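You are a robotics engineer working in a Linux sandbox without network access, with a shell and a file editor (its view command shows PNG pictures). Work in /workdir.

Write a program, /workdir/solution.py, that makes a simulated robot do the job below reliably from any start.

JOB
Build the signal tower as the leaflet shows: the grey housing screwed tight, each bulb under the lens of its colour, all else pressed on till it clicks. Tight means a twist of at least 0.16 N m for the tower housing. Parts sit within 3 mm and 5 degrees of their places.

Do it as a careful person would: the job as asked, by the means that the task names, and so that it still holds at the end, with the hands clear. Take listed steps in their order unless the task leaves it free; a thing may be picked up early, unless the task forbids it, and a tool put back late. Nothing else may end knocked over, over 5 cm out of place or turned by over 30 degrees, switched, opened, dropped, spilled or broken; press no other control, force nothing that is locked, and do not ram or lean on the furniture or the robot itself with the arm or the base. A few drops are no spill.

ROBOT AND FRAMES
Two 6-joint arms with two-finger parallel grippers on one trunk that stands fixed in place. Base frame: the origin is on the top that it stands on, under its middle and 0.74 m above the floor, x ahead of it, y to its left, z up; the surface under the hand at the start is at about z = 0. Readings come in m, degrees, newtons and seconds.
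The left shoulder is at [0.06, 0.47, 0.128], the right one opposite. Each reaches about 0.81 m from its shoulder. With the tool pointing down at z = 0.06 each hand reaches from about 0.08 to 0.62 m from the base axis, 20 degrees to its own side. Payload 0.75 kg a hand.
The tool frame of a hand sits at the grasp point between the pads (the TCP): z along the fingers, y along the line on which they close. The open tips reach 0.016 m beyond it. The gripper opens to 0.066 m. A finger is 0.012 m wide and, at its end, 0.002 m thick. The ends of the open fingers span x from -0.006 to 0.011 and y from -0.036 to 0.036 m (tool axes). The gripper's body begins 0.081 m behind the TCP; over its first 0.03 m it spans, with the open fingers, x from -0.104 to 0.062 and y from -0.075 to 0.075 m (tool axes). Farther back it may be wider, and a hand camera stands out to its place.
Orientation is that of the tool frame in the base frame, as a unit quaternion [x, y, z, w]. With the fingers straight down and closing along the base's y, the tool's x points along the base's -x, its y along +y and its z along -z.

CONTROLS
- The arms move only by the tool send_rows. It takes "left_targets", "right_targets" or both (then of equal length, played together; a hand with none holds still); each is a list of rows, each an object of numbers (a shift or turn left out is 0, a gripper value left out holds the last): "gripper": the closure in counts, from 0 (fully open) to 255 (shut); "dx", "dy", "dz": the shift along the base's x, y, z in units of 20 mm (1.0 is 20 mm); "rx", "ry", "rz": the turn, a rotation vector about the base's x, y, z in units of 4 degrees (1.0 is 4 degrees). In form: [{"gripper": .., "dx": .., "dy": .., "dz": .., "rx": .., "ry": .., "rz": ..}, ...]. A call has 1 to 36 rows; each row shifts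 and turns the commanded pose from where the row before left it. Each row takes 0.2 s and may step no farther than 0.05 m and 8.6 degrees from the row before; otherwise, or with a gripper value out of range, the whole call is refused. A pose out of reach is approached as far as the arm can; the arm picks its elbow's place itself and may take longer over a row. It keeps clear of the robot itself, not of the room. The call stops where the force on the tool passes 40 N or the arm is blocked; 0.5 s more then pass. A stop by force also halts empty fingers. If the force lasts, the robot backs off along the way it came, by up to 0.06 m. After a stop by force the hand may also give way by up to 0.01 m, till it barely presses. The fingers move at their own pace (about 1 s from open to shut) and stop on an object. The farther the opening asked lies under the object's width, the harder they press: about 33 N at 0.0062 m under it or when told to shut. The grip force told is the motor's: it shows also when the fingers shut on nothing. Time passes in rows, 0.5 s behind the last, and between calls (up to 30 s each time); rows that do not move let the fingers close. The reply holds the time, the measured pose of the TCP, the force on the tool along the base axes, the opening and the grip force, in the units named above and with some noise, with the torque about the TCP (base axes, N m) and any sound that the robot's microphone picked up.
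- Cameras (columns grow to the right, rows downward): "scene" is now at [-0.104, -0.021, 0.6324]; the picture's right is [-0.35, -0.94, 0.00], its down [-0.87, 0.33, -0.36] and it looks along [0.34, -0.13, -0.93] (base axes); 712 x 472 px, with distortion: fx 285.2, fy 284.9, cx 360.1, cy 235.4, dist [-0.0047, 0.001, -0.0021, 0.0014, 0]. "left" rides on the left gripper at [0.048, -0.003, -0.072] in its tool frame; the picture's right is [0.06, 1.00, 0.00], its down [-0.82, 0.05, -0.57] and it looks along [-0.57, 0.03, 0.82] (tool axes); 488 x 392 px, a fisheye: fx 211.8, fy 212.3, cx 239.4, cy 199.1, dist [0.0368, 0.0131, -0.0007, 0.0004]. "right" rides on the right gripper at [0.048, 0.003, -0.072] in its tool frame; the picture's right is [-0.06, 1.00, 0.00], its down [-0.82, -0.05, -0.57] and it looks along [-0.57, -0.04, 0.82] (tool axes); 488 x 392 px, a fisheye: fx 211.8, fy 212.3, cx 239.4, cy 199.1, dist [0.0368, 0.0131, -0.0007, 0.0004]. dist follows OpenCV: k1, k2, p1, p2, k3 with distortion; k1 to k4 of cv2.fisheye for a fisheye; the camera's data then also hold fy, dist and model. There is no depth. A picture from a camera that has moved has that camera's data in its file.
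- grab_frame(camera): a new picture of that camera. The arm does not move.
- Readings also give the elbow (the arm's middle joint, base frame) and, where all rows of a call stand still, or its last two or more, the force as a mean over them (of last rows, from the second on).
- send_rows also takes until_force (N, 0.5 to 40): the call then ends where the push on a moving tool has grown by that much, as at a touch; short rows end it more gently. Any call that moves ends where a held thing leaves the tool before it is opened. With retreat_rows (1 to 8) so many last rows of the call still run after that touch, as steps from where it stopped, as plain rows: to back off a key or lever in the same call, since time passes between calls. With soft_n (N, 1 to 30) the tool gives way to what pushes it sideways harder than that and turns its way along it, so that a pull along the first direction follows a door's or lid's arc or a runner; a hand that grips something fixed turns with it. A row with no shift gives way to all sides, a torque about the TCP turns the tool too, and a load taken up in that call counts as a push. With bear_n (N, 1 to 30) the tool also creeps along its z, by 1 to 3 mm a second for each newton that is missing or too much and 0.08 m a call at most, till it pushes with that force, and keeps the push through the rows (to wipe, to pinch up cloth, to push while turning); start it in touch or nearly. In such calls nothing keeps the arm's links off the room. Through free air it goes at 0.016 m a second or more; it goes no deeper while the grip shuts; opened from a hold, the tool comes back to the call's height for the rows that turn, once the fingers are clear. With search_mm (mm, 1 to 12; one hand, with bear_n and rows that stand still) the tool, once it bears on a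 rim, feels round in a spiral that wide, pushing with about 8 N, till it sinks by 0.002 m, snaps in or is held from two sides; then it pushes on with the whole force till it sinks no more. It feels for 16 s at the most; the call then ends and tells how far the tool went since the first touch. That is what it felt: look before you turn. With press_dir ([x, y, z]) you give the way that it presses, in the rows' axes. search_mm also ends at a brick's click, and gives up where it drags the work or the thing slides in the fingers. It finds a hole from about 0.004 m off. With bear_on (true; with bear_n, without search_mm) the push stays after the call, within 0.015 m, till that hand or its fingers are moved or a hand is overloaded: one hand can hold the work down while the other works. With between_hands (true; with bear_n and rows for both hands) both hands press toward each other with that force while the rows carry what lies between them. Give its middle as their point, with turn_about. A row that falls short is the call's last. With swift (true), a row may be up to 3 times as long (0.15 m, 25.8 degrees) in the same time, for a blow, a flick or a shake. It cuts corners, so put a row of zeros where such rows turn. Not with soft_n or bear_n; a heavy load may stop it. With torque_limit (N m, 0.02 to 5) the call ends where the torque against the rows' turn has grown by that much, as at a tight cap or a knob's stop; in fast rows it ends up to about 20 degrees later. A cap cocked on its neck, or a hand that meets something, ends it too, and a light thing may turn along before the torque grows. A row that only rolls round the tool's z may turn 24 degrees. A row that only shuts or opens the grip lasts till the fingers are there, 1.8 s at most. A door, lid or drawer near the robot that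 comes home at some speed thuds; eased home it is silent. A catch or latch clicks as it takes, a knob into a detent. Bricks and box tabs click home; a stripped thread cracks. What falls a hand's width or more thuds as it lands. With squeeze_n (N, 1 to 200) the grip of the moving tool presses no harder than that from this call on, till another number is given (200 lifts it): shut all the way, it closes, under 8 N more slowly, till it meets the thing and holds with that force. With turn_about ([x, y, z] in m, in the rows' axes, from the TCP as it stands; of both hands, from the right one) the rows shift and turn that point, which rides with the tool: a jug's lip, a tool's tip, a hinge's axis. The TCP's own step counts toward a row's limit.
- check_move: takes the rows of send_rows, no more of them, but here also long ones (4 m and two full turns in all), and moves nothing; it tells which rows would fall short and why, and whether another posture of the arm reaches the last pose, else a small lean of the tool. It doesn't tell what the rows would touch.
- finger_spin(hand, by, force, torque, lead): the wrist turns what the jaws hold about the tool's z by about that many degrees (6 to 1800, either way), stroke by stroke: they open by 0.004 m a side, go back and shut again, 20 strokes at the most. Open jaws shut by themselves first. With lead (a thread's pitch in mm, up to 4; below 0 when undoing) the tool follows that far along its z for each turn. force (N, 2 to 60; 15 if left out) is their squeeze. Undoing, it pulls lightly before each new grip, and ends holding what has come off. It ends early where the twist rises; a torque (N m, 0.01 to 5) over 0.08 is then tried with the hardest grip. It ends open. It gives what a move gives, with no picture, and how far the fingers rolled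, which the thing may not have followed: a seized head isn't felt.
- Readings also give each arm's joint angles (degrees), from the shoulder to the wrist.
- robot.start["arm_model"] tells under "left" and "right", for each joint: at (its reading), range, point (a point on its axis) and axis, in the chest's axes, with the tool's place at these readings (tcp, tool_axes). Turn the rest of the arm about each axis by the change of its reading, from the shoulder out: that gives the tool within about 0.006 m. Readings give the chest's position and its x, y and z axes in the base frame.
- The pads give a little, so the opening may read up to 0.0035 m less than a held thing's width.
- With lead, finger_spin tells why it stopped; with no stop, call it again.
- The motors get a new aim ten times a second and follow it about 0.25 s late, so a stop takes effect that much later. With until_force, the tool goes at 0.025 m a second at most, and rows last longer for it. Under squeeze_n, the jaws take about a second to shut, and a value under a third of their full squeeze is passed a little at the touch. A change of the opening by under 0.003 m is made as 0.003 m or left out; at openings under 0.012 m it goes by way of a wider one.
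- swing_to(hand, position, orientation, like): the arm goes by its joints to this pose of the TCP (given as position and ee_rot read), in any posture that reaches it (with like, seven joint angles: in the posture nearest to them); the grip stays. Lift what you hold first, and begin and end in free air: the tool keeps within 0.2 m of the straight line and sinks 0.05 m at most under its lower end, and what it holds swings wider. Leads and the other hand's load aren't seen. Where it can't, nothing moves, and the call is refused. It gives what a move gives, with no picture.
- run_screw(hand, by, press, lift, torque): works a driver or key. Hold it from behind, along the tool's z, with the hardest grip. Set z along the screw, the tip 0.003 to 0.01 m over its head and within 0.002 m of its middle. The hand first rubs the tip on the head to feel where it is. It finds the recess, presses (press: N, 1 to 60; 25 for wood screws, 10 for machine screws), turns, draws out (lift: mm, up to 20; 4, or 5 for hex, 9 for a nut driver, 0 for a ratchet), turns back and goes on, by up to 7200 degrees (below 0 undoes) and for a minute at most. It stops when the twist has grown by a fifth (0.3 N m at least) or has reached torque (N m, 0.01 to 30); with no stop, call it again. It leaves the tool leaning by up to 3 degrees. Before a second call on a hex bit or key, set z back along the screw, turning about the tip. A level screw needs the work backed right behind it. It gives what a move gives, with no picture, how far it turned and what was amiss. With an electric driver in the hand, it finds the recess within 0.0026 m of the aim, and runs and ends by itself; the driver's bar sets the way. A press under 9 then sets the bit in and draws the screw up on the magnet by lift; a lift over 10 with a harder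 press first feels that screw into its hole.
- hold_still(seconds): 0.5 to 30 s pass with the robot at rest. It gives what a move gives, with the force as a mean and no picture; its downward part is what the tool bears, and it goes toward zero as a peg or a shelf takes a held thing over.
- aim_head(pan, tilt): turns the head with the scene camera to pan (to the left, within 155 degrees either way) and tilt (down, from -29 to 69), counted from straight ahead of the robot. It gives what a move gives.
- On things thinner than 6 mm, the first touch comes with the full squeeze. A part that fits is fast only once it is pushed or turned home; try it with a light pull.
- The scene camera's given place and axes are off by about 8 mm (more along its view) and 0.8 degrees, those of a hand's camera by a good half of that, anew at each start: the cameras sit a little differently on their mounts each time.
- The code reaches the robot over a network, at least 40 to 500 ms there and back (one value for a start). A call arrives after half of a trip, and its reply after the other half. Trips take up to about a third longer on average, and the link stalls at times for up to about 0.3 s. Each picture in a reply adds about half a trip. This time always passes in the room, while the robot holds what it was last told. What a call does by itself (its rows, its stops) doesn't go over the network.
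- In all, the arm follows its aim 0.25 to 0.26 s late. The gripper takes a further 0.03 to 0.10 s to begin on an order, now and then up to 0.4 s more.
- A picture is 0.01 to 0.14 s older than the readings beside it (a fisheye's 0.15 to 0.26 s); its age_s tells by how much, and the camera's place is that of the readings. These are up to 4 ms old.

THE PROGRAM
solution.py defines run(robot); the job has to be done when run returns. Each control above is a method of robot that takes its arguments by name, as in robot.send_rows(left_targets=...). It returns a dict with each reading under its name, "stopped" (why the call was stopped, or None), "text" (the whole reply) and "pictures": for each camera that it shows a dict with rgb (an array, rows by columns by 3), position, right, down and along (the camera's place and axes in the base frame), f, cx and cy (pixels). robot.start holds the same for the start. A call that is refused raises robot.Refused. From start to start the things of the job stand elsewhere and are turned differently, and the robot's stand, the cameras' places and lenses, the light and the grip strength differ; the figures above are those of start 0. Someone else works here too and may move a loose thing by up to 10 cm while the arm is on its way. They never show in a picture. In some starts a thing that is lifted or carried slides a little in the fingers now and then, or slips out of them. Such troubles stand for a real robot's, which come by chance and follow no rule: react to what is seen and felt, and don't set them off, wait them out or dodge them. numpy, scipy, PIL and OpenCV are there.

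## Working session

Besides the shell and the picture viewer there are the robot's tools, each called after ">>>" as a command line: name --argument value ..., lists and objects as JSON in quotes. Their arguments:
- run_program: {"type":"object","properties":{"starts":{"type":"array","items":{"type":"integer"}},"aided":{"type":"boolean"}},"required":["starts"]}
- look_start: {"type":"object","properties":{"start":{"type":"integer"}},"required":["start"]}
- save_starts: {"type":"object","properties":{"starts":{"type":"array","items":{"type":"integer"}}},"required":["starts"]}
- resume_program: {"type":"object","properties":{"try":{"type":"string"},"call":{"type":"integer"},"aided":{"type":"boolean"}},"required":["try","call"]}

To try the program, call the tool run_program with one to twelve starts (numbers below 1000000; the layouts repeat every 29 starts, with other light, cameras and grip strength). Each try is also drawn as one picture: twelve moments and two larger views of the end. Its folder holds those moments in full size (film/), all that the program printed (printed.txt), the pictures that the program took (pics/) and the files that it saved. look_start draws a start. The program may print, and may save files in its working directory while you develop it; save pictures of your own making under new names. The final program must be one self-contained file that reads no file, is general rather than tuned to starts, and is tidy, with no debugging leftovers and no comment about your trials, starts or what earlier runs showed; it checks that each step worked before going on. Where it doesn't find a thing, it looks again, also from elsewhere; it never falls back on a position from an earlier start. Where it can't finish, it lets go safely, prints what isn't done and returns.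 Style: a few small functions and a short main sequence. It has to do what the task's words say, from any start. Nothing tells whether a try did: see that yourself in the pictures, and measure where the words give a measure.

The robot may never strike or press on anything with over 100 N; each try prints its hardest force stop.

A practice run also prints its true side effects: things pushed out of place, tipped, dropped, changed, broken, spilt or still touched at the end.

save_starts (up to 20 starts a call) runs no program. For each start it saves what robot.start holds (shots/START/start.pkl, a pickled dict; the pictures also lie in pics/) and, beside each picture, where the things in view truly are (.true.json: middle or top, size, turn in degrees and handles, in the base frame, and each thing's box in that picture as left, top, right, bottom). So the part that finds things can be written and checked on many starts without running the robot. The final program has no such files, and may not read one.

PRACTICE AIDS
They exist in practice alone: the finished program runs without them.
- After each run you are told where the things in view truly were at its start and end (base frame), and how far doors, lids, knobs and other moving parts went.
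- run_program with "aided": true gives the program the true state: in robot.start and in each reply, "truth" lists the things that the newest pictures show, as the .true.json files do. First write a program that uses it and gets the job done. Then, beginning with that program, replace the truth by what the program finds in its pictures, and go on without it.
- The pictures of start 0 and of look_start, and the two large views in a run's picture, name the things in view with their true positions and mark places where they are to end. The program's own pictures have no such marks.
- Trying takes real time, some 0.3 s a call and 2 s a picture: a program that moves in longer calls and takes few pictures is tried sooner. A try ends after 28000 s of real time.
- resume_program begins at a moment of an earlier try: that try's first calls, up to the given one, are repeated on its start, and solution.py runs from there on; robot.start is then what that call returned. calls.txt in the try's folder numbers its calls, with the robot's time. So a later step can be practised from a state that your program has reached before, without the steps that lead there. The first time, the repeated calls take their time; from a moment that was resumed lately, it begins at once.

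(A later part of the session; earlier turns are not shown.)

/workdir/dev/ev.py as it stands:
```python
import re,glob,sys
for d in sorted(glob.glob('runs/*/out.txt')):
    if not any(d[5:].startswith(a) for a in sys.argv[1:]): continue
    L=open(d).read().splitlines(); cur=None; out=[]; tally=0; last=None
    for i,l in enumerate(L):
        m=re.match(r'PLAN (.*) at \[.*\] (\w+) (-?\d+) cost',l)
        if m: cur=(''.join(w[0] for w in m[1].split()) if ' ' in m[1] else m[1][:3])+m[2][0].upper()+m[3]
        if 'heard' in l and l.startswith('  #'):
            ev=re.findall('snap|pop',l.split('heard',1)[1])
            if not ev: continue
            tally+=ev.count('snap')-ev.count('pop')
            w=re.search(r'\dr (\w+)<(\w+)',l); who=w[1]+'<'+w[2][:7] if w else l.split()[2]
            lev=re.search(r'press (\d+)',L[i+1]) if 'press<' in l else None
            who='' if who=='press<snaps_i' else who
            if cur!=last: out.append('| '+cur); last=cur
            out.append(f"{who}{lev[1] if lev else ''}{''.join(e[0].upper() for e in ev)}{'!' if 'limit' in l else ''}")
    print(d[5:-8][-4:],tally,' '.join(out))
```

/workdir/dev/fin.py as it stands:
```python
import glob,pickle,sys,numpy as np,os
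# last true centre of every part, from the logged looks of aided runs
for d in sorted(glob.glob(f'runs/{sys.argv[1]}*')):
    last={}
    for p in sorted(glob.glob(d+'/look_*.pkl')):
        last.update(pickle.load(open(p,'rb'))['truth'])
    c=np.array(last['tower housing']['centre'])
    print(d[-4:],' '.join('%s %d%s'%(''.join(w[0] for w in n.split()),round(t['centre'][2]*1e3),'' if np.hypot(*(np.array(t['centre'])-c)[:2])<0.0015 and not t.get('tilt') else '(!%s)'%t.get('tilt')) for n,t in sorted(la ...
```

>>> run_program --starts '[2089,2090,2092,2094,2096,2099,2101,2131,2134,2135,2136,2137]' --aided true

```text
start 2089: the program ran to its end; ended at 563 s after 329 calls; force stops 0; side effects: none; picture: runs/060_start2089/film.png
truly, at the start (base frame, m): tower housing middle [0.307, -0.358, 0.023], turned 57.0 degrees; green bulb middle [0.379, 0.028, 0.008], turned -168.0 degrees; green lens middle [0.347, -0.272, 0.023], turned -76.0 degrees; yellow bulb middle [0.403, 0.08, 0.008], turned 3.0 degrees; yellow lens middle [0.156, 0.113, 0.023], turned 47.0 degrees; red bulb middle [0.367, -0.038, 0.008], turned -122.0 degrees; red lens middle [0.402, -0.134, 0.023], turned 13.0 degrees; tower buzzer middle [0.189, 0.35, 0.016], turned 162.0 degrees; tower cover middle [0.295, -0.125, 0.009], turned -71.0 degrees; bulb block middle [0.29, 0.215, 0.008], turned -90.0 degrees; signal tower leaflet middle [0.605, 0.022, 0.133], turned -80.0 degrees
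truly, at the end (base frame, m): tower housing middle [0.27, 0.0, 0.045], turned 70.0 degrees; green lens middle [0.27, 0.0, 0.085], turned -46.0 degrees; yellow lens middle [0.27, 0.0, 0.125], turned 62.0 degrees; red lens middle [0.27, 0.0, 0.165], turned 29.0 degrees; tower buzzer middle [0.27, 0.0, 0.198], turned -93.0 degrees; tower cover middle [0.27, 0.0, 0.217], turned -26.0 degrees; bulb block middle [0.29, 0.215, 0.008], turned -90.0 degrees
Mishap: the green bulb is not where it was.
The signal tower is built.

start 2090: the program ran to its end; ended at 560 s after 359 calls; force stops 0; side effects: none; picture: runs/060_start2090/film.png
truly, at the start (base frame, m): tower housing middle [0.2, 0.197, 0.023], turned -178.0 degrees; green bulb middle [0.269, 0.294, 0.008], turned -45.0 degrees; green lens middle [0.221, -0.01, 0.023], turned 41.0 degrees; yellow bulb middle [0.26, 0.141, 0.008], turned 92.0 degrees; yellow lens middle [0.129, 0.185, 0.023], turned -169.0 degrees; red bulb middle [0.254, 0.404, 0.008], turned 30.0 degrees; red lens middle [0.15, -0.132, 0.023], turned -150.0 degrees; tower buzzer middle [0.234, 0.506, 0.016], turned 170.0 degrees; tower cover middle [0.248, -0.191, 0.009], turned 136.0 degrees; signal tower leaflet middle [0.477, 0.22, 0.133], turned -87.0 degrees; bulb block middle [0.14, 0.315, 0.008], turned -90.0 degrees
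truly, at the end (base frame, m): tower housing middle [0.12, 0.1, 0.045], turned 115.0 degrees; green lens middle [0.12, 0.1, 0.085], turned 26.0 degrees; yellow lens middle [0.12, 0.1, 0.125], turned -109.0 degrees; red lens middle [0.12, 0.1, 0.165], turned -150.0 degrees; tower buzzer middle [0.12, 0.1, 0.198], turned 170.0 degrees; tower cover middle [0.12, 0.1, 0.217], turned 2.0 degrees; bulb block middle [0.14, 0.315, 0.008], turned -90.0 degrees; signal tower leaflet middle [0.477, 0.22, 0.133], turned -87.0 degrees
Mishap: the green lens is not where it was.
The signal tower is built.

start 2092: the program ran to its end; ended at 504 s after 317 calls; force stops 0; side effects: none; picture: runs/060_start2092/film.png
truly, at the start (base frame, m): tower housing middle [0.405, 0.101, 0.023], turned -154.0 degrees; green bulb middle [0.109, 0.046, 0.008], turned -139.0 degrees; green lens middle [0.368, 0.018, 0.023], turned -99.0 degrees; yellow bulb middle [0.086, 0.177, 0.008], turned -127.0 degrees; yellow lens middle [0.329, 0.247, 0.023], turned -51.0 degrees; red bulb middle [0.136, 0.027, 0.008], turned 17.0 degrees; red lens middle [0.254, 0.137, 0.023], turned 59.0 degrees; tower buzzer middle [0.146, 0.274, 0.016], turned -166.0 degrees; tower cover middle [0.201, -0.238, 0.009], turned 51.0 degrees; bulb block middle [0.24, 0.265, 0.008], turned -90.0 degrees; signal tower leaflet middle [0.592, 0.074, 0.133], turned -94.0 degrees
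truly, at the end (base frame, m): tower housing middle [0.22, 0.05, 0.045], turned -58.0 degrees; green lens middle [0.22, 0.05, 0.085], turned -83.0 degrees; yellow lens middle [0.22, 0.05, 0.125], turned -102.0 degrees; red lens middle [0.22, 0.05, 0.165], turned 44.0 degrees; tower buzzer middle [0.22, 0.05, 0.198], turned 74.0 degrees; tower cover middle [0.22, 0.05, 0.217], turned -144.0 degrees; bulb block middle [0.24, 0.265, 0.008], turned -90.0 degrees
Mishap: the housing is not where it was.
The signal tower is built.

start 2094: the program ran to its end; ended at 626 s after 370 calls; force stops 0; side effects: none; picture: runs/060_start2094/film.png
truly, at the start (base frame, m): tower housing middle [0.286, -0.056, 0.023], turned -164.0 degrees; green bulb middle [0.294, 0.264, 0.008], turned 63.0 degrees; green lens middle [0.304, -0.202, 0.023], turned 140.0 degrees; yellow bulb middle [0.274, 0.011, 0.008], turned -72.0 degrees; yellow lens middle [0.122, 0.116, 0.023], turned 96.0 degrees; red bulb middle [0.361, 0.227, 0.008], turned -152.0 degrees; red lens middle [0.416, 0.053, 0.023], turned 21.0 degrees; tower buzzer middle [0.335, 0.163, 0.016], turned 25.0 degrees; tower cover middle [0.14, 0.004, 0.009], turned 5.0 degrees; bulb block middle [0.24, 0.365, 0.008], turned -90.0 degrees; signal tower leaflet middle [0.589, 0.202, 0.133], turned -94.0 degrees
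truly, at the end (base frame, m): tower housing middle [0.22, 0.15, 0.045], turned 88.0 degrees; green lens middle [0.22, 0.15, 0.085], turned 78.0 degrees; yellow lens middle [0.22, 0.15, 0.125], turned 96.0 degrees; red lens middle [0.22, 0.15, 0.165], turned -9.0 degrees; tower buzzer middle [0.22, 0.15, 0.198], turned -5.0 degrees; tower cover middle [0.22, 0.15, 0.217], turned 20.0 degrees; bulb block middle [0.24, 0.365, 0.008], turned -90.0 degrees; signal tower leaflet middle [0.589, 0.202, 0.133], turned -94.0 degrees
The signal tower is built.

start 2096: the program ran to its end; ended at 582 s after 362 calls; force stops 0; side effects: none; picture: runs/060_start2096/film.png
truly, at the start (base frame, m): tower housing middle [0.145, -0.189, 0.023], turned 109.0 degrees; green bulb middle [0.089, 0.022, 0.008], turned -150.0 degrees; green lens middle [0.188, -0.108, 0.023], turned 11.0 degrees; yellow bulb middle [0.034, -0.109, 0.008], turned -146.0 degrees; yellow lens middle [0.047, 0.331, 0.023], turned 167.0 degrees; red bulb middle [0.156, -0.035, 0.008], turned -138.0 degrees; red lens middle [0.267, -0.175, 0.023], turned 173.0 degrees; tower buzzer middle [0.332, 0.23, 0.016], turned -92.0 degrees; tower cover middle [0.158, 0.033, 0.009], turned -35.0 degrees; signal tower leaflet middle [0.431, -0.061, 0.133], turned -91.0 degrees; bulb block middle [0.09, 0.165, 0.008], turned -90.0 degrees
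truly, at the end (base frame, m): tower housing middle [0.07, -0.05, 0.045], turned 37.0 degrees; green lens middle [0.07, -0.05, 0.085], turned -64.0 degrees; yellow lens middle [0.07, -0.05, 0.125], turned -74.0 degrees; red lens middle [0.07, -0.05, 0.165], turned -141.0 degrees; tower buzzer middle [0.07, -0.05, 0.198], turned 162.0 degrees; tower cover middle [0.07, -0.05, 0.217], turned -80.0 degrees; bulb block middle [0.09, 0.165, 0.008], turned -90.0 degrees
The signal tower is built.

start 2099: the program ran to its end; ended at 714 s after 415 calls; force stops 0; side effects: none; picture: runs/060_start2099/film.png
truly, at the start (base frame, m): tower housing middle [0.347, 0.138, 0.023], turned 75.0 degrees; green bulb middle [0.151, 0.299, 0.008], turned 70.0 degrees; green lens middle [0.348, -0.065, 0.023], turned 95.0 degrees; yellow bulb middle [0.429, 0.338, 0.008], turned -172.0 degrees; yellow lens middle [0.141, 0.176, 0.023], turned -165.0 degrees; red bulb middle [0.36, 0.455, 0.008], turned -1.0 degrees; red lens middle [0.141, -0.002, 0.023], turned -143.0 degrees; tower buzzer middle [0.344, 0.244, 0.016], turned 86.0 degrees; tower cover middle [0.345, -0.141, 0.009], turned -82.0 degrees; bulb block middle [0.24, 0.265, 0.008], turned -90.0 degrees; signal tower leaflet middle [0.578, 0.118, 0.133], turned -90.0 degrees
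truly, at the end (base frame, m): tower housing middle [0.22, 0.05, 0.045], turned 51.0 degrees; green lens middle [0.22, 0.05, 0.085], turned 109.0 degrees; yellow lens middle [0.22, 0.05, 0.125], turned -164.0 degrees; red lens middle [0.22, 0.05, 0.165], turned 157.0 degrees; tower buzzer middle [0.22, 0.05, 0.198], turned 55.0 degrees; tower cover middle [0.22, 0.05, 0.217], turned -97.0 degrees; bulb block middle [0.24, 0.265, 0.008], turned -90.0 degrees
Mishap: the green bulb is not where it was.
Mishap: the green bulb is not where it was.
Mishap: the yellow bulb is not where it was.
Mishap: the yellow bulb is not where it was.
Mishap: the yellow bulb is not where it was.
The signal tower is built.

start 2101: the program ran to its end; ended at 474 s after 304 calls; force stops 0; side effects: none; picture: runs/060_start2101/film.png
truly, at the start (base frame, m): tower housing middle [0.132, 0.03, 0.023], turned -166.0 degrees; green bulb middle [0.243, 0.002, 0.008], turned -72.0 degrees; green lens middle [0.251, -0.273, 0.023], turned -127.0 degrees; yellow bulb middle [0.135, 0.262, 0.008], turned -5.0 degrees; yellow lens middle [0.406, 0.305, 0.023], turned -120.0 degrees; red bulb middle [0.357, 0.423, 0.008], turned 141.0 degrees; red lens middle [0.417, 0.014, 0.023], turned 135.0 degrees; tower buzzer middle [0.323, 0.12, 0.016], turned -128.0 degrees; tower cover middle [0.48, -0.12, 0.009], turned 68.0 degrees; signal tower leaflet middle [0.576, 0.153, 0.133], turned -87.0 degrees; bulb block middle [0.24, 0.365, 0.008], turned -90.0 degrees
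truly, at the end (base frame, m): tower housing middle [0.22, 0.15, 0.045], turned -155.0 degrees; green lens middle [0.22, 0.15, 0.085], turned 84.0 degrees; yellow lens middle [0.22, 0.15, 0.125], turned -150.0 degrees; red lens middle [0.22, 0.15, 0.165], turned 105.0 degrees; tower buzzer middle [0.22, 0.15, 0.198], turned -143.0 degrees; tower cover middle [0.22, 0.15, 0.217], turned 68.0 degrees; bulb block middle [0.24, 0.365, 0.008], turned -90.0 degrees
The signal tower is built.

start 2131: the program ran to its end; ended at 535 s after 319 calls; force stops 0; side effects: none; picture: runs/060_start2131/film.png
truly, at the start (base frame, m): tower housing middle [0.355, 0.201, 0.023], turned 133.0 degrees; green bulb middle [0.157, 0.165, 0.008], turned -61.0 degrees; green lens middle [0.306, -0.144, 0.023], turned 50.0 degrees; yellow bulb middle [0.274, 0.256, 0.008], turned -54.0 degrees; yellow lens middle [0.297, 0.087, 0.023], turned -77.0 degrees; red bulb middle [0.363, 0.285, 0.008], turned -61.0 degrees; red lens middle [0.236, -0.005, 0.023], turned 117.0 degrees; tower buzzer middle [0.134, 0.275, 0.016], turned -150.0 degrees; tower cover middle [0.197, -0.287, 0.009], turned 147.0 degrees; signal tower leaflet middle [0.523, 0.01, 0.133], turned -87.0 degrees; bulb block middle [0.244, 0.281, 0.008], turned -101.0 degrees
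truly, at the end (base frame, m): tower housing middle [0.17, 0.1, 0.045], turned -150.0 degrees; green lens middle [0.17, 0.1, 0.085], turned 20.0 degrees; yellow lens middle [0.17, 0.1, 0.125], turned -107.0 degrees; red lens middle [0.17, 0.1, 0.165], turned 102.0 degrees; tower buzzer middle [0.17, 0.1, 0.198], turned -75.0 degrees; tower cover middle [0.17, 0.1, 0.217], turned 28.0 degrees; bulb block middle [0.244, 0.281, 0.008], turned -101.0 degrees
The signal tower is built.

start 2134: the program ran to its end; ended at 777 s after 390 calls; force stops 0; side effects: none; picture: runs/060_start2134/film.png
truly, at the start (base frame, m): tower housing middle [0.123, -0.206, 0.023], turned -65.0 degrees; green bulb middle [0.375, -0.071, 0.008], turned 172.0 degrees; green lens middle [0.315, -0.163, 0.023], turned 146.0 degrees; yellow bulb middle [0.207, 0.459, 0.008], turned 122.0 degrees; yellow lens middle [0.295, -0.022, 0.023], turned -70.0 degrees; red bulb middle [0.328, 0.175, 0.008], turned 114.0 degrees; red lens middle [0.383, 0.271, 0.023], turned -44.0 degrees; tower buzzer middle [0.335, 0.068, 0.016], turned -173.0 degrees; tower cover middle [0.33, -0.252, 0.009], turned -20.0 degrees; signal tower leaflet middle [0.585, 0.018, 0.133], turned -95.0 degrees; bulb block middle [0.24, 0.265, 0.008], turned -90.0 degrees
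truly, at the end (base frame, m): tower housing middle [0.22, 0.05, 0.045], turned 131.0 degrees; green lens middle [0.22, 0.05, 0.085], turned 175.0 degrees; yellow lens middle [0.22, 0.05, 0.125], turned -69.0 degrees; red lens middle [0.22, 0.05, 0.165], turned -89.0 degrees; tower buzzer middle [0.22, 0.05, 0.198], turned -128.0 degrees; tower cover middle [0.22, 0.05, 0.217], turned 161.0 degrees; bulb block middle [0.24, 0.265, 0.008], turned -90.0 degrees
A catch is open: pressing the green lens again.
A catch is open: pressing the yellow lens again.
A catch is open: pressing the green lens again.
A catch is open: pressing the yellow lens again.
The signal tower is built.

start 2135: the program ran to its end; ended at 771 s after 420 calls; force stops 1, the hardest at 44 N; side effects: none; picture: runs/060_start2135/film.png
truly, at the start (base frame, m): tower housing middle [0.402, 0.168, 0.023], turned 178.0 degrees; green bulb middle [0.333, 0.423, 0.008], turned 58.0 degrees; green lens middle [0.155, -0.215, 0.023], turned -118.0 degrees; yellow bulb middle [0.198, 0.078, 0.008], turned 102.0 degrees; yellow lens middle [0.231, 0.23, 0.023], turned 161.0 degrees; red bulb middle [0.36, 0.332, 0.008], turned -145.0 degrees; red lens middle [0.351, -0.064, 0.023], turned 112.0 degrees; tower buzzer middle [0.277, 0.065, 0.016], turned -7.0 degrees; tower cover middle [0.359, 0.063, 0.009], turned -131.0 degrees; bulb block middle [0.24, 0.365, 0.008], turned -90.0 degrees; signal tower leaflet middle [0.561, 0.17, 0.133], turned -87.0 degrees
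truly, at the end (base frame, m): tower housing middle [0.22, 0.15, 0.045], turned -96.0 degrees; green lens middle [0.22, 0.15, 0.085], turned 63.0 degrees; yellow lens middle [0.22, 0.15, 0.125], turned 14.0 degrees; red lens middle [0.22, 0.15, 0.165], turned 114.0 degrees; tower buzzer middle [0.22, 0.15, 0.198], turned -38.0 degrees; tower cover middle [0.22, 0.15, 0.217], turned -141.0 degrees; bulb block middle [0.24, 0.365, 0.008], turned -90.0 degrees; signal tower leaflet middle [0.561, 0.17, 0.133], turned -87.0 degrees
Mishap: the red bulb is not where it was.
Mishap: the red bulb is not where it was.
A catch is open: pressing the green lens again.
A catch is open: pressing the green lens again.
The signal tower is built.

start 2136: the program ran to its end; ended at 626 s after 344 calls; force stops 1, the hardest at 40 N; side effects: none; picture: runs/060_start2136/film.png
truly, at the start (base frame, m): tower housing middle [0.111, -0.09, 0.023], turned 29.0 degrees; green bulb middle [0.149, 0.098, 0.008], turned -2.0 degrees; green lens middle [0.427, -0.225, 0.023], turned 112.0 degrees; yellow bulb middle [0.356, 0.353, 0.008], turned 140.0 degrees; yellow lens middle [0.408, 0.149, 0.023], turned -8.0 degrees; red bulb middle [0.209, 0.218, 0.008], turned 140.0 degrees; red lens middle [0.442, -0.027, 0.023], turned -83.0 degrees; tower buzzer middle [0.27, 0.492, 0.016], turned 164.0 degrees; tower cover middle [0.309, -0.166, 0.009], turned 180.0 degrees; bulb block middle [0.29, 0.315, 0.008], turned -90.0 degrees; signal tower leaflet middle [0.624, 0.016, 0.133], turned -83.0 degrees
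truly, at the end (base frame, m): tower housing middle [0.27, 0.1, 0.045], turned 16.0 degrees; green lens middle [0.27, 0.1, 0.085], turned -173.0 degrees; yellow lens middle [0.27, 0.1, 0.125], turned 7.0 degrees; red lens middle [0.27, 0.1, 0.165], turned -98.0 degrees; tower buzzer middle [0.27, 0.1, 0.198], turned 15.0 degrees; tower cover middle [0.27, 0.1, 0.217], turned 165.0 degrees; bulb block middle [0.29, 0.315, 0.008], turned -90.0 degrees
Mishap: the housing is not where it was.
A catch is open: pressing the green lens again.
The signal tower is built.

start 2137: the program ran to its end; ended at 663 s after 380 calls; force stops 0; side effects: none; picture: runs/060_start2137/film.png
truly, at the start (base frame, m): tower housing middle [0.007, -0.224, 0.023], turned -57.0 degrees; green bulb middle [0.261, 0.115, 0.008], turned -126.0 degrees; green lens middle [0.408, -0.161, 0.023], turned 177.0 degrees; yellow bulb middle [0.126, 0.182, 0.008], turned -76.0 degrees; yellow lens middle [0.067, 0.272, 0.023], turned -174.0 degrees; red bulb middle [0.18, -0.283, 0.008], turned 47.0 degrees; red lens middle [0.383, -0.309, 0.023], turned 61.0 degrees; tower buzzer middle [0.322, 0.046, 0.016], turned 11.0 degrees; tower cover middle [0.248, -0.039, 0.009], turned 117.0 degrees; bulb block middle [0.19, 0.115, 0.008], turned -90.0 degrees; signal tower leaflet middle [0.55, -0.101, 0.133], turned -90.0 degrees
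truly, at the end (base frame, m): tower housing middle [0.17, -0.1, 0.045], turned -73.0 degrees; green lens middle [0.17, -0.1, 0.085], turned -123.0 degrees; yellow lens middle [0.17, -0.1, 0.125], turned 52.0 degrees; red lens middle [0.17, -0.1, 0.165], turned 76.0 degrees; tower buzzer middle [0.17, -0.1, 0.198], turned 27.0 degrees; tower cover middle [0.17, -0.1, 0.217], turned -77.0 degrees; bulb block middle [0.19, 0.115, 0.008], turned -90.0 degrees
A catch is open: pressing the green lens again.
A catch is open: pressing the green lens again.
The signal tower is built.
```

```bash
cd /workdir && ls && cat mk.sh && wc -l src/*.py && python3 dev/ev.py 060 | tail -80
```

```text
__pycache__
dev
mk.sh
out.txt
pics
runs
shots
solution.py
src
start0
v
#!/bin/bash
cd /workdir; cat src/[a-z]_*.py "$@" > solution.py; python3 -m py_compile solution.py && wc -l solution.py
  164 src/a_base.py
  301 src/b_vision.py
   91 src/c_kinematics.py
  254 src/d_map.py
  139 src/e_survey.py
  229 src/f_plan.py
  240 src/g_arm.py
  163 src/h_bench.py
  354 src/i_job.py
 1935 total
2089 8 | gbL-52 14S | glR-15 26S | ybL58 20S | ylL-15 26S | rbL58 26S | rlR-15 26S | buzL30 20S | covR-30 20S
2090 8 | gbL58 26S | glL-15 38S | ybL-58 14S | ylL-15 20S | rbL58 26S | rlL-15 20S | buzL30 26S | covR30 14S
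2092 8 | gbL-52 26S | glR-15 26S | ybL58 26S | ylL0 20S | rbL45 20S | rlL-15 26S | buzL15 press<line_up0P 14S 26S | covR30 8P 20SS
2094 8 | gbL58 20S | glR45 20S | ybL58 26S | ylL15 26S | rbL58 20S | rlL-15 26S | buzL0 26S | covL0 20S
2096 8 | gbL58 26S | glR0 26S | ybL58 26S | ylL30 32S | rbL58 26S | rlR0 26SP press<ease_of5S | buzL-30 32S | covR-15 20S
2099 8 | gbL58 20S | glR-15 26S | ybL58 26S | ylL0 26S | rbL58 26S | rlL15 14S | buzL-15 20S | covR-30 20S
2101 8 | gbR58 14S | glR45 20S | ybL58 14S | ylL-15 20S | rbL58 14S | rlL-15 32SP press<ease_of5S | buzL0 26S | covR-45 20SP press<ease_of5P grip<carry_oSS
2131 8 | gbL58 14S | glL-30 26S | ybL-45 20S | ylL0 26S | rbL-52 20SP press<ease_of5S | rlL0 20S | buzL15 32S | covR30 20SP press<ease_of5S
2134 8 | gbR58 20S | glR-15 20S | ybL-58 20S | ylL0 20S | rbL-58 20S | rlL-15 14SP press<ease_of5S | buzL0 14SP press<press_a14S | covR30 20P 32S press<press_a20S
2135 8 | gbL58 26S | glR45 26S | ybR-52 26S | ylL15 20S | rbR-52 32SP press<ease_of5P grip<carry_oS press<press_a20S | rlL-15 26SP press<press_a20S | buzL0 32S | covL0 20S
2136 8 | gbL-58 14S | glR-30 32S | ybL-52 20S | ylL0 20S | rbR-52 26SP press<ease_of5S | rlL-30 14S | buzL15 20S | covL-45 8PP 14SS press<press_a20S
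2137 8 | gbL-52 14S | glR-15 32S | ybL58 26S | ylL30 26S | rbL58 20S | rlR0 26S | buzR-15 32S press<ease_of5P press<press_a20S | covR15 8P 20S press<press_a20S
```

```bash
cd /workdir && python3 dev/fin.py 060; diff -r dev/src_059 src
```

```text
2089 th 45 gb 77 gl 85 yb 117 yl 125 rb 157 rl 165 tb 198 tc 217
2090 th 45 gb 77 gl 85 yb 117 yl 125 rb 157 rl 165 tb 198 tc 217
2092 th 45 gb 77 gl 85 yb 117 yl 125 rb 157 rl 165 tb 198 tc 217
2094 th 45 gb 77 gl 85 yb 117 yl 125 rb 157 rl 165 tb 198 tc 217
2096 th 45 gb 77 gl 85 yb 117 yl 125 rb 157 rl 165 tb 198 tc 217
2099 th 45 gb 77 gl 85 yb 117 yl 125 rb 157 rl 165 tb 198 tc 217
2101 th 45 gb 77 gl 85 yb 117 yl 125 rb 157 rl 165 tb 198 tc 217
2131 th 45 gb 77 gl 85 yb 117 yl 125 rb 157 rl 165 tb 198 tc 217
2134 th 45 gb 77 gl 85 yb 117 yl 125 rb 157 rl 165 tb 198 tc 217
2135 th 45 gb 77 gl 85 yb 117 yl 125 rb 157 rl 165 tb 198 tc 217
2136 th 45 gb 77 gl 85 yb 117 yl 125 rb 157 rl 165 tb 198 tc 217
2137 th 45 gb 77 gl 85 yb 117 yl 125 rb 157 rl 165 tb 198 tc 217
diff -r dev/src_059/g_arm.py src/g_arm.py
7c7
< STIFFNESS = np.array([140, 265, 240, 55, 80, 15])
---
> STIFFNESS = np.array([140, 265, 310, 55, 80, 15])
diff -r dev/src_059/i_job.py src/i_job.py
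84c84
<     """Lowers the held part into its seat."""
---
>     """Lowers the held part into its seat, through the middle of the rim and ending upright."""
88c88,91
<     arm, rim = bench.arms[plan.hand], UP * RIMS[kind_of(name)] + offset
---
>     def poise():
>         arm.settle(arm.swung_up(over_seat(UP * end + offset), rim - end + 0.007), 0.003)
> 
>     arm, rim, end = bench.arms[plan.hand], RIMS[kind_of(name)], (THREAD - 0.0025) * (name == "housing")
95c98
<     arm.settle(arm.swung_up(over_seat(rim), 0.007), 0.003)
---
>     poise()
97c100
<     arm.settle(arm.swung_up(over_seat(rim), 0.007), 0.003)
---
>     poise()
99c102
<         if not arm.nudge(bench.world.pose(name).p, bench.seat(name).p + rim):
---
>         if not arm.nudge(bench.world.pose(name).p, bench.seat(name).p + UP * rim + offset):
102c105
<     arm.press(0, bench.world.pose(name).p[2] - SEATS[name] - (THREAD - 0.0025) * (name == "housing"))
---
>     arm.press(0, bench.world.pose(name).p[2] - SEATS[name] - end)
```

```bash
cd /workdir && cat src/a_base.py src/g_arm.py
```

```text
"""Builds the signal tower: housing, three bulbs under their lenses, buzzer, cover.

The head camera finds the parts. Each hand camera calibrates its own arm against the fingers and
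the things on the table, and then guides every grasp and every fit. Lengths are in metres and
angles in radians, except in the tables of shapes, which are in millimetres.
"""
import itertools
import re
from collections import Counter, namedtuple
from contextlib import suppress
from functools import cache, cached_property

import cv2
import numpy as np
from scipy.spatial.transform import Rotation

MM = 0.001
DEG = np.pi / 180
UP = np.array([0.0, 0.0, 1.0])


class Trouble(Exception):
    """A step did not work."""


class Moved(Trouble):
    """A part is not where it was last seen."""


# ---------------------------------------------------------------- geometry

def unit(v):
    return v / (np.linalg.norm(v, axis=-1, keepdims=True) + 1e-12)


def turn(vector):
    return cv2.Rodrigues(np.array(vector, float))[0]


def turn_vector(matrix):
    return Rotation.from_matrix(matrix).as_rotvec()


def bearing(v):
    return np.arctan2(v[1], v[0])


def apart(a, b):
    """Distance over the table."""
    return np.hypot(a[0] - b[0], a[1] - b[1])


def grid(*axes):
    return np.stack(np.meshgrid(*axes), -1).reshape(-1, len(axes))


class Pose:
    """A place p and the axes R; pose @ x carries a pose or points into the outer frame."""

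    def __init__(self, p=(0, 0, 0), R=np.eye(3)):
        self.p, self.R = np.array(p, float), np.array(R, float)

    def __matmul__(self, other):
        if isinstance(other, Pose):
            return Pose(self @ other.p, self.R @ other.R)
        return np.asarray(other) @ self.R.T + self.p

    @property
    def inv(self):
        return Pose(-self.p @ self.R, self.R.T)

    @property
    def axis(self):
        return self.R[:, 2]

    def moved(self, shift, rotation=(0, 0, 0)):
        return Pose(self.p + shift, turn(rotation) @ self.R)

    def step_to(self, other):
        return np.r_[other.p - self.p, turn_vector(other.R @ self.R.T)]

    def toward(self, other, share):
        step = self.step_to(other) * share
        return self.moved(step[:3], step[3:])


# ---------------------------------------------------------------- the parts

# Colours are relative to that of the table top.
COLOURS = {
    "table": (1.0, 1.0, 1.0), "red": (1.15, 0.25, 0.25), "green": (0.2, 0.7, 0.3),
    "yellow": (1.3, 0.95, 0.2), "grey": (0.52, 0.48, 0.53), "black": (0.37, 0.33, 0.35),
    "brass": (0.9, 0.6, 0.25), "white": (1.45, 1.3, 1.35), "ivory": (1.16, 1.02, 1.04),
    "steel": (1.1, 1.03, 1.08), "wood": (1.45, 1.08, 0.75),
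}

# A cylinder about the part's axis or about (x, y); a ball where low equals high.
Solid = namedtuple("Solid", "colour radius low high x y light", defaults=(0, 0, 1))


def hollow(colour, low):
    """The open underside of a part, which shows as a shaded disc."""
    return Solid(colour, 21, low - 0.1, low, light=0.6)


def module_shape(colour):
    return [Solid(colour, 25, 0.5, 39.8), Solid("black", 21, 39.8, 44.3), hollow(colour, 0.5),
            Solid("brass", 8.85, 44.9, 45), Solid("black", 6.1, 45, 45.1)]


def bulb_shape(colour):
    return [Solid("steel", 5, 0.1, 7), Solid("table", 7.95, 7, 7.2), Solid("white", 8, 7.2, 18.8),
            Solid(colour, 7.9, 18.8, 26.5), Solid(colour, 7.9, 26.5, 26.5)]


SHAPES = {
    "base": [Solid("steel", 40, 0, 7), Solid("steel", 11, 7, 22), Solid("steel", 6, 22, 30)]
            + [Solid("black", 4.8, 8, 11, 31 * np.cos(a), 31 * np.sin(a))
               for a in np.arange(3) * 120 * DEG],
    "housing": module_shape("grey"),
    "buzzer": [Solid("black", 24.9, 0.2, 25.7), Solid("black", 21, 25.7, 30.3), hollow("black", 0.2)],
    "cover": [Solid("ivory", 25, 1.5, 14.2), Solid("ivory", 23, 14.2, 16.5), Solid("white", 23, 16.5, 16.6),
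              Solid("white", 25, 1.4, 1.5), Solid("white", 21, 1.3, 1.4, light=0.9)],
}
SIGNALS = ("green", "yellow", "red")
for _colour in SIGNALS:
    SHAPES[_colour + " lens"] = module_shape(_colour)
    SHAPES[_colour + " bulb"] = bulb_shape(_colour)


def kind_of(name):
    return name.split()[-1]


def is_bulb(name):
    return kind_of(name) == "bulb"


@cache
def height_of(name):
    return max(s.high + s.radius * (s.low == s.high) for s in SHAPES[name]) * MM


@cache
def radius_of(name):
    return max(s.radius for s in SHAPES[name]) * MM


def middle_of(name, pose):
    return pose.p + pose.axis * height_of(name) / 2


def standing(place):
    return Pose([place[0], place[1], 0])


def turned_over(name, pose):
    return pose @ Pose(UP * height_of(name), np.diag([1, -1, -1]))


def lying(name, place, heading):
    """The part on its side, with its middle over place and its top end toward heading."""
    R = turn(UP * heading) @ turn([0, np.pi / 2, 0])
    return Pose([place[0], place[1], radius_of(name)] - R[:, 2] * height_of(name) / 2, R)


# ---------------------------------------------------------------- moving an arm

ROW_KEYS = ("dx", "dy", "dz", "rx", "ry", "rz")
ROW_UNITS = np.array([0.02] * 3 + [4 * DEG] * 3)
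STIFFNESS = np.array([140, 265, 310, 55, 80, 15])
SCATTER = np.array([0.08, 0.16, 0.27, 0.24, 0.18, 0.3]) * DEG
SHOULDER = np.eye(6)[1]

# How unsure are each joint's sag and friction, and the command that a stop leaves behind.
LAG_SPREAD = np.repeat([0.25 * DEG, 0.2 * DEG, 0], 6)
STOP_SPREAD = np.r_[np.zeros(12), [0.004] * 3, [1.2 * DEG] * 3]


def rows_for(step, most=8.4 * DEG):
    count = int(max(np.linalg.norm(step[:3]) / 0.048, np.linalg.norm(step[3:]) / most)) + 1
    return [dict(zip(ROW_KEYS, (step / count / ROW_UNITS).tolist())) for _ in range(count)]


def paced(hand, path, stride):
    """Joint angles along a fine path, a row apart, closer together at both ends."""
    tools = chain(hand, path)[0]
    turned = Rotation.from_matrix(tools.R[1:] @ np.swapaxes(tools.R[:-1], 1, 2)).magnitude()
    rows = np.maximum(np.linalg.norm(np.diff(tools.p, axis=0), axis=1) / stride, turned / (7.8 * DEG))
    rows = np.r_[0, np.cumsum(rows + 1e-9)]
    marks = [rows[-1]]
    if rows[-1] > 1.2:
        marks = [*np.linspace(0.5, rows[-1] - 0.6, int(rows[-1] - 1.1) + 2), rows[-1] - 0.15, rows[-1]]
    elif rows[-1] > 0.15:
        marks = [0.75 * rows[-1], rows[-1]]
    return np.array([np.interp(marks, rows, joint) for joint in path.T]).T


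class Listener:
    """Stands in for the robot, and keeps count of the catches that are heard to shut and to open."""

    def __init__(self, robot):
        self.robot, self.start, self.Refused = robot, robot.start, robot.Refused
        self.catches = [0]

    def __getattr__(self, control):
        def call(**arguments):
            reply = getattr(self.robot, control)(**arguments)
            for sound in re.findall("snap|pop", "".join(re.findall("heard.*", reply["text"]))):
                self.catches.append(self.catches[-1] + (1 if sound == "snap" else -1))
            return reply
        return call

    def listen(self):
        """Starts afresh from the present count."""
        del self.catches[:-1]

    @property
    def snapped(self):
        return any(np.diff(self.catches) > 0)

    @property
    def gained(self):
        """Whether at some time more catches were shut than at first."""
        return max(self.catches) > self.catches[0]


class Arm:
    """Drives one arm to true poses, making up for the map's joint errors, its sag and friction."""

    def __init__(self, robot, world, hand):
        self.robot, self.world, self.hand, self.reply = robot, world, hand, robot.start
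        self.trim, self.doubt = np.zeros((2, 6)), np.diag(LAG_SPREAD ** 2)
        self.resync()

    def reading(self, name):
        return np.array(self.reply[f"{self.hand}_{name}"])

    @property
    def tool(self):
        return self.world.tool(self.hand)

    @property
    def angles(self):
        return angles_for(self.hand, self.tool)

    @property
    def aims(self):
        return angles_for(self.hand, self.command) + self.angles - self.world.angles[self.hand]

    @property
    def opening(self):
        return float(self.reading("gripper_width"))

    def holds(self, name):
        return abs(self.opening - 2 * radius_of(name)) < 0.005

    def resync(self):
        angles = self.world.angles[self.hand]
        self.command = chain(self.hand, angles + joint_lag(self.hand, angles)[0])[0]
        self.doubt += np.diag(STOP_SPREAD ** 2)
        self.bearing, self.strained = 0, False

    def send(self, rows, **options):
        """Plays rows; gives why they were stopped, if they were."""
        for first in range(0, len(rows), 36):
            self.reply = self.robot.send_rows(**{self.hand + "_targets": rows[first:first + 36]}, **options)
            self.world.angles[self.hand] = angles_for(self.hand, tool_reading(self.reply, self.hand))
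            self.strained |= np.linalg.norm(self.reading("wrist_force")) > 34
            if self.reply["stopped"] or "out of reach" in self.reply["text"]:
                self.resync()
                return self.reply["stopped"] or f"the {self.hand} arm does not reach so far"
        return None

    def rows_to(self, aims):
        """Rows that carry the command through the given joint aims."""
        rows = []
        for aim in aims:
            pose = chain(self.hand, self.world.reading_for(self.hand, chain(self.hand, aim)[0]))[0]
            rows += rows_for(self.command.step_to(pose))
            self.command = pose
        return rows

    def aim(self, angles, way=0):
        """The aim that brings the joints to these angles, each moving that way (-1 to 1)."""
        sag, friction = joint_lag(self.hand, angles) + self.trim
        return angles + sag + way * friction

    def learn_lag(self, travel, way, short):
        """A Kalman filter puts what a move fell short down to sag, friction and a lost command."""
        kept = np.exp(-0.02 - np.linalg.norm(travel))
        fading = np.where(LAG_SPREAD > 0, kept, 1)
        self.doubt = np.outer(fading, fading) * self.doubt + np.diag((1 - fading ** 2) * LAG_SPREAD ** 2)
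        moved = abs(way) == 1
        slopes = np.c_[np.eye(6), np.diag(way), np.linalg.inv(jacobian(self.hand, self.angles, self.tool.p))][moved]
        noise = np.eye(moved.sum()) * ((0.05 + 0.2 * (1 - kept)) * DEG) ** 2
        gain = self.doubt @ slopes.T @ np.linalg.inv(slopes @ self.doubt @ slopes.T + noise)
        change = (gain @ short[moved]).reshape(3, 6)
        self.doubt -= gain @ slopes @ self.doubt
        self.trim = np.clip(self.trim + change[:2], -0.8 * DEG, 0.8 * DEG)
        self.command = self.command.moved(*-change[2].reshape(2, 3))

    def line_to(self, tool):
        poses = [self.tool.toward(tool, share) for share in np.linspace(0, 1, 12)]
        return angles_for(self.hand, Pose([pose.p for pose in poses], [pose.R for pose in poses]))

    def aims_along(self, paths, stride):
        steps = np.vstack([self.angles, *(paced(self.hand, path, stride) for path in paths)])
        ways = np.clip(np.diff(steps, axis=0) / (0.01 * DEG), -1, 1)
        return [self.aim(angles, way) for angles, way in zip(steps[1:], ways)], ways[-1]

    def follow(self, paths, opening=None, stride=0.034):
        """Moves along paths in free air and leaves the joints at ease."""
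        start, goal = self.angles, paths[-1][-1]
        aims, way = self.aims_along(paths, stride)
        rows = self.rows_to([*aims, aims[-1], self.aim(goal)])
        if opening is not None:
            rows[0]["gripper"] = 255 * (1 - opening / OPEN)
        stopped, self.bearing = self.send(rows), 0
        short = goal - self.angles
        if stopped or abs(short).max() > 6 * DEG:
            raise Trouble(stopped or f"the {self.hand} arm fell short")
        if abs(self.reading("wrist_force")[2]) < 7:
            self.learn_lag(goal - start, way, short)

    def move(self, tool, opening=None):
        self.follow([self.line_to(tool)], opening, 0.02)

    def settle(self, tool, within):
        for _ in range(4):
            miss = self.tool.step_to(tool)
            if np.linalg.norm(miss[:3]) < within and np.linalg.norm(miss[3:]) < 1.2 * DEG:
                return
            self.move(tool)

    def rise(self, height, opening=None):
        """Lifts the hand straight up, or by the shoulder alone where the arm is too short for that."""
        above = self.tool.moved(UP * height)
        if angles_for(self.hand, above)[2] < JOINT_LIMITS[0, 2]:
            above = self.swung_up(self.tool, height)
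        self.move(above, opening)

    def grip(self, opening, squeeze=200):
        self.send([{"gripper": 255 * (1 - opening / OPEN)}], squeeze_n=squeeze)

    def roll(self, angle, first_rows=(), **options):
        """Turns the hand about its own axis."""
        step = np.r_[0, 0, 0, self.command.axis * angle]
        self.command = self.command.moved(0, step[3:])
        return self.send([*first_rows, *rows_for(step, 23 * DEG)], **options)

    def roll_limit(self, end):
        """How near to a roll of the last joint the hand gets before it meets the robot itself."""
        step = (end - self.angles[5]) / 30
        rows = rows_for(np.r_[0, 0, 0, self.command.axis * step], np.pi) * 30
        short = re.search(r"short: row (\d+)", self.robot.check_move(**{self.hand + "_targets": rows})["text"])
        return end - step * (30 - int(short[1])) - np.sign(step) * 8 * DEG if short else end

    def levers(self, angles):
        """How far each joint lowers the grip."""
        return -jacobian(self.hand, angles, chain(self.hand, angles)[0] @ GRIP)[2]

    def swung_up(self, tool, height):
        """The pose from which the shoulder alone lowers the hand to tool."""
        angles = angles_for(self.hand, tool)
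        return chain(self.hand, angles - SHOULDER * height / self.levers(angles)[1])[0]

    def nudge(self, point, target):
        """Turns a joint or two so that the shoulder will lower point onto target, if that helps.

        Every joint that turns ends a little off, so the fewer turn the better."""
        moves = jacobian(self.hand, self.angles, point)[:3]
        lowered = np.eye(3) - np.outer(moves[:, 1], UP) / moves[2, 1]
        miss, moves = lowered @ (target - point), lowered @ moves
        best = miss @ miss, np.zeros(6)
        for joints in itertools.combinations_with_replacement((0, 2, 3, 4), 2):
            used = moves * np.isin(range(6), joints)
            change = np.linalg.solve(used.T @ used + 0.03 ** 2 * np.eye(6), used.T @ miss)
            left = miss @ (miss - used @ change) + 0.5 * np.sum((used * SCATTER) ** 2)
            best = min(best, (left, change), key=lambda trial: trial[0])
        way, goal = np.sign(best[1]), self.angles + best[1]
        if way.any():
            pulse, ease = (np.where(way, self.aim(goal, push), self.aims) for push in (way, 0))
            self.send(self.rows_to([pulse, pulse, ease]))
            self.learn_lag(best[1], way, goal - self.angles)
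        return way.any()

    def press(self, force, depth=0.0):
        """The shoulder lowers the hand by depth and bears down; the other joints only brace."""
        levers = self.levers(self.angles)
        goal = self.aims + (force - self.bearing) * levers / STIFFNESS
        goal[1] = (self.aim(self.angles, np.sign(force + depth)) + force * levers / STIFFNESS)[1] + depth / levers[1]
        self.bearing = force
        return self.send(self.rows_to(np.linspace(self.aims, goal, 5 if depth else 3)[1:]))

    def feel_down(self, depth, force):
        self.command = self.command.moved(UP * -depth)
        self.send(rows_for(np.r_[UP * -depth, 0, 0, 0]), until_force=force)

    def ease_off(self):
        """Near its limit of force the robot may give way unasked; a touch finds the command again."""
        if self.strained:
            self.feel_down(0.01, 1)
        self.press(5)
```

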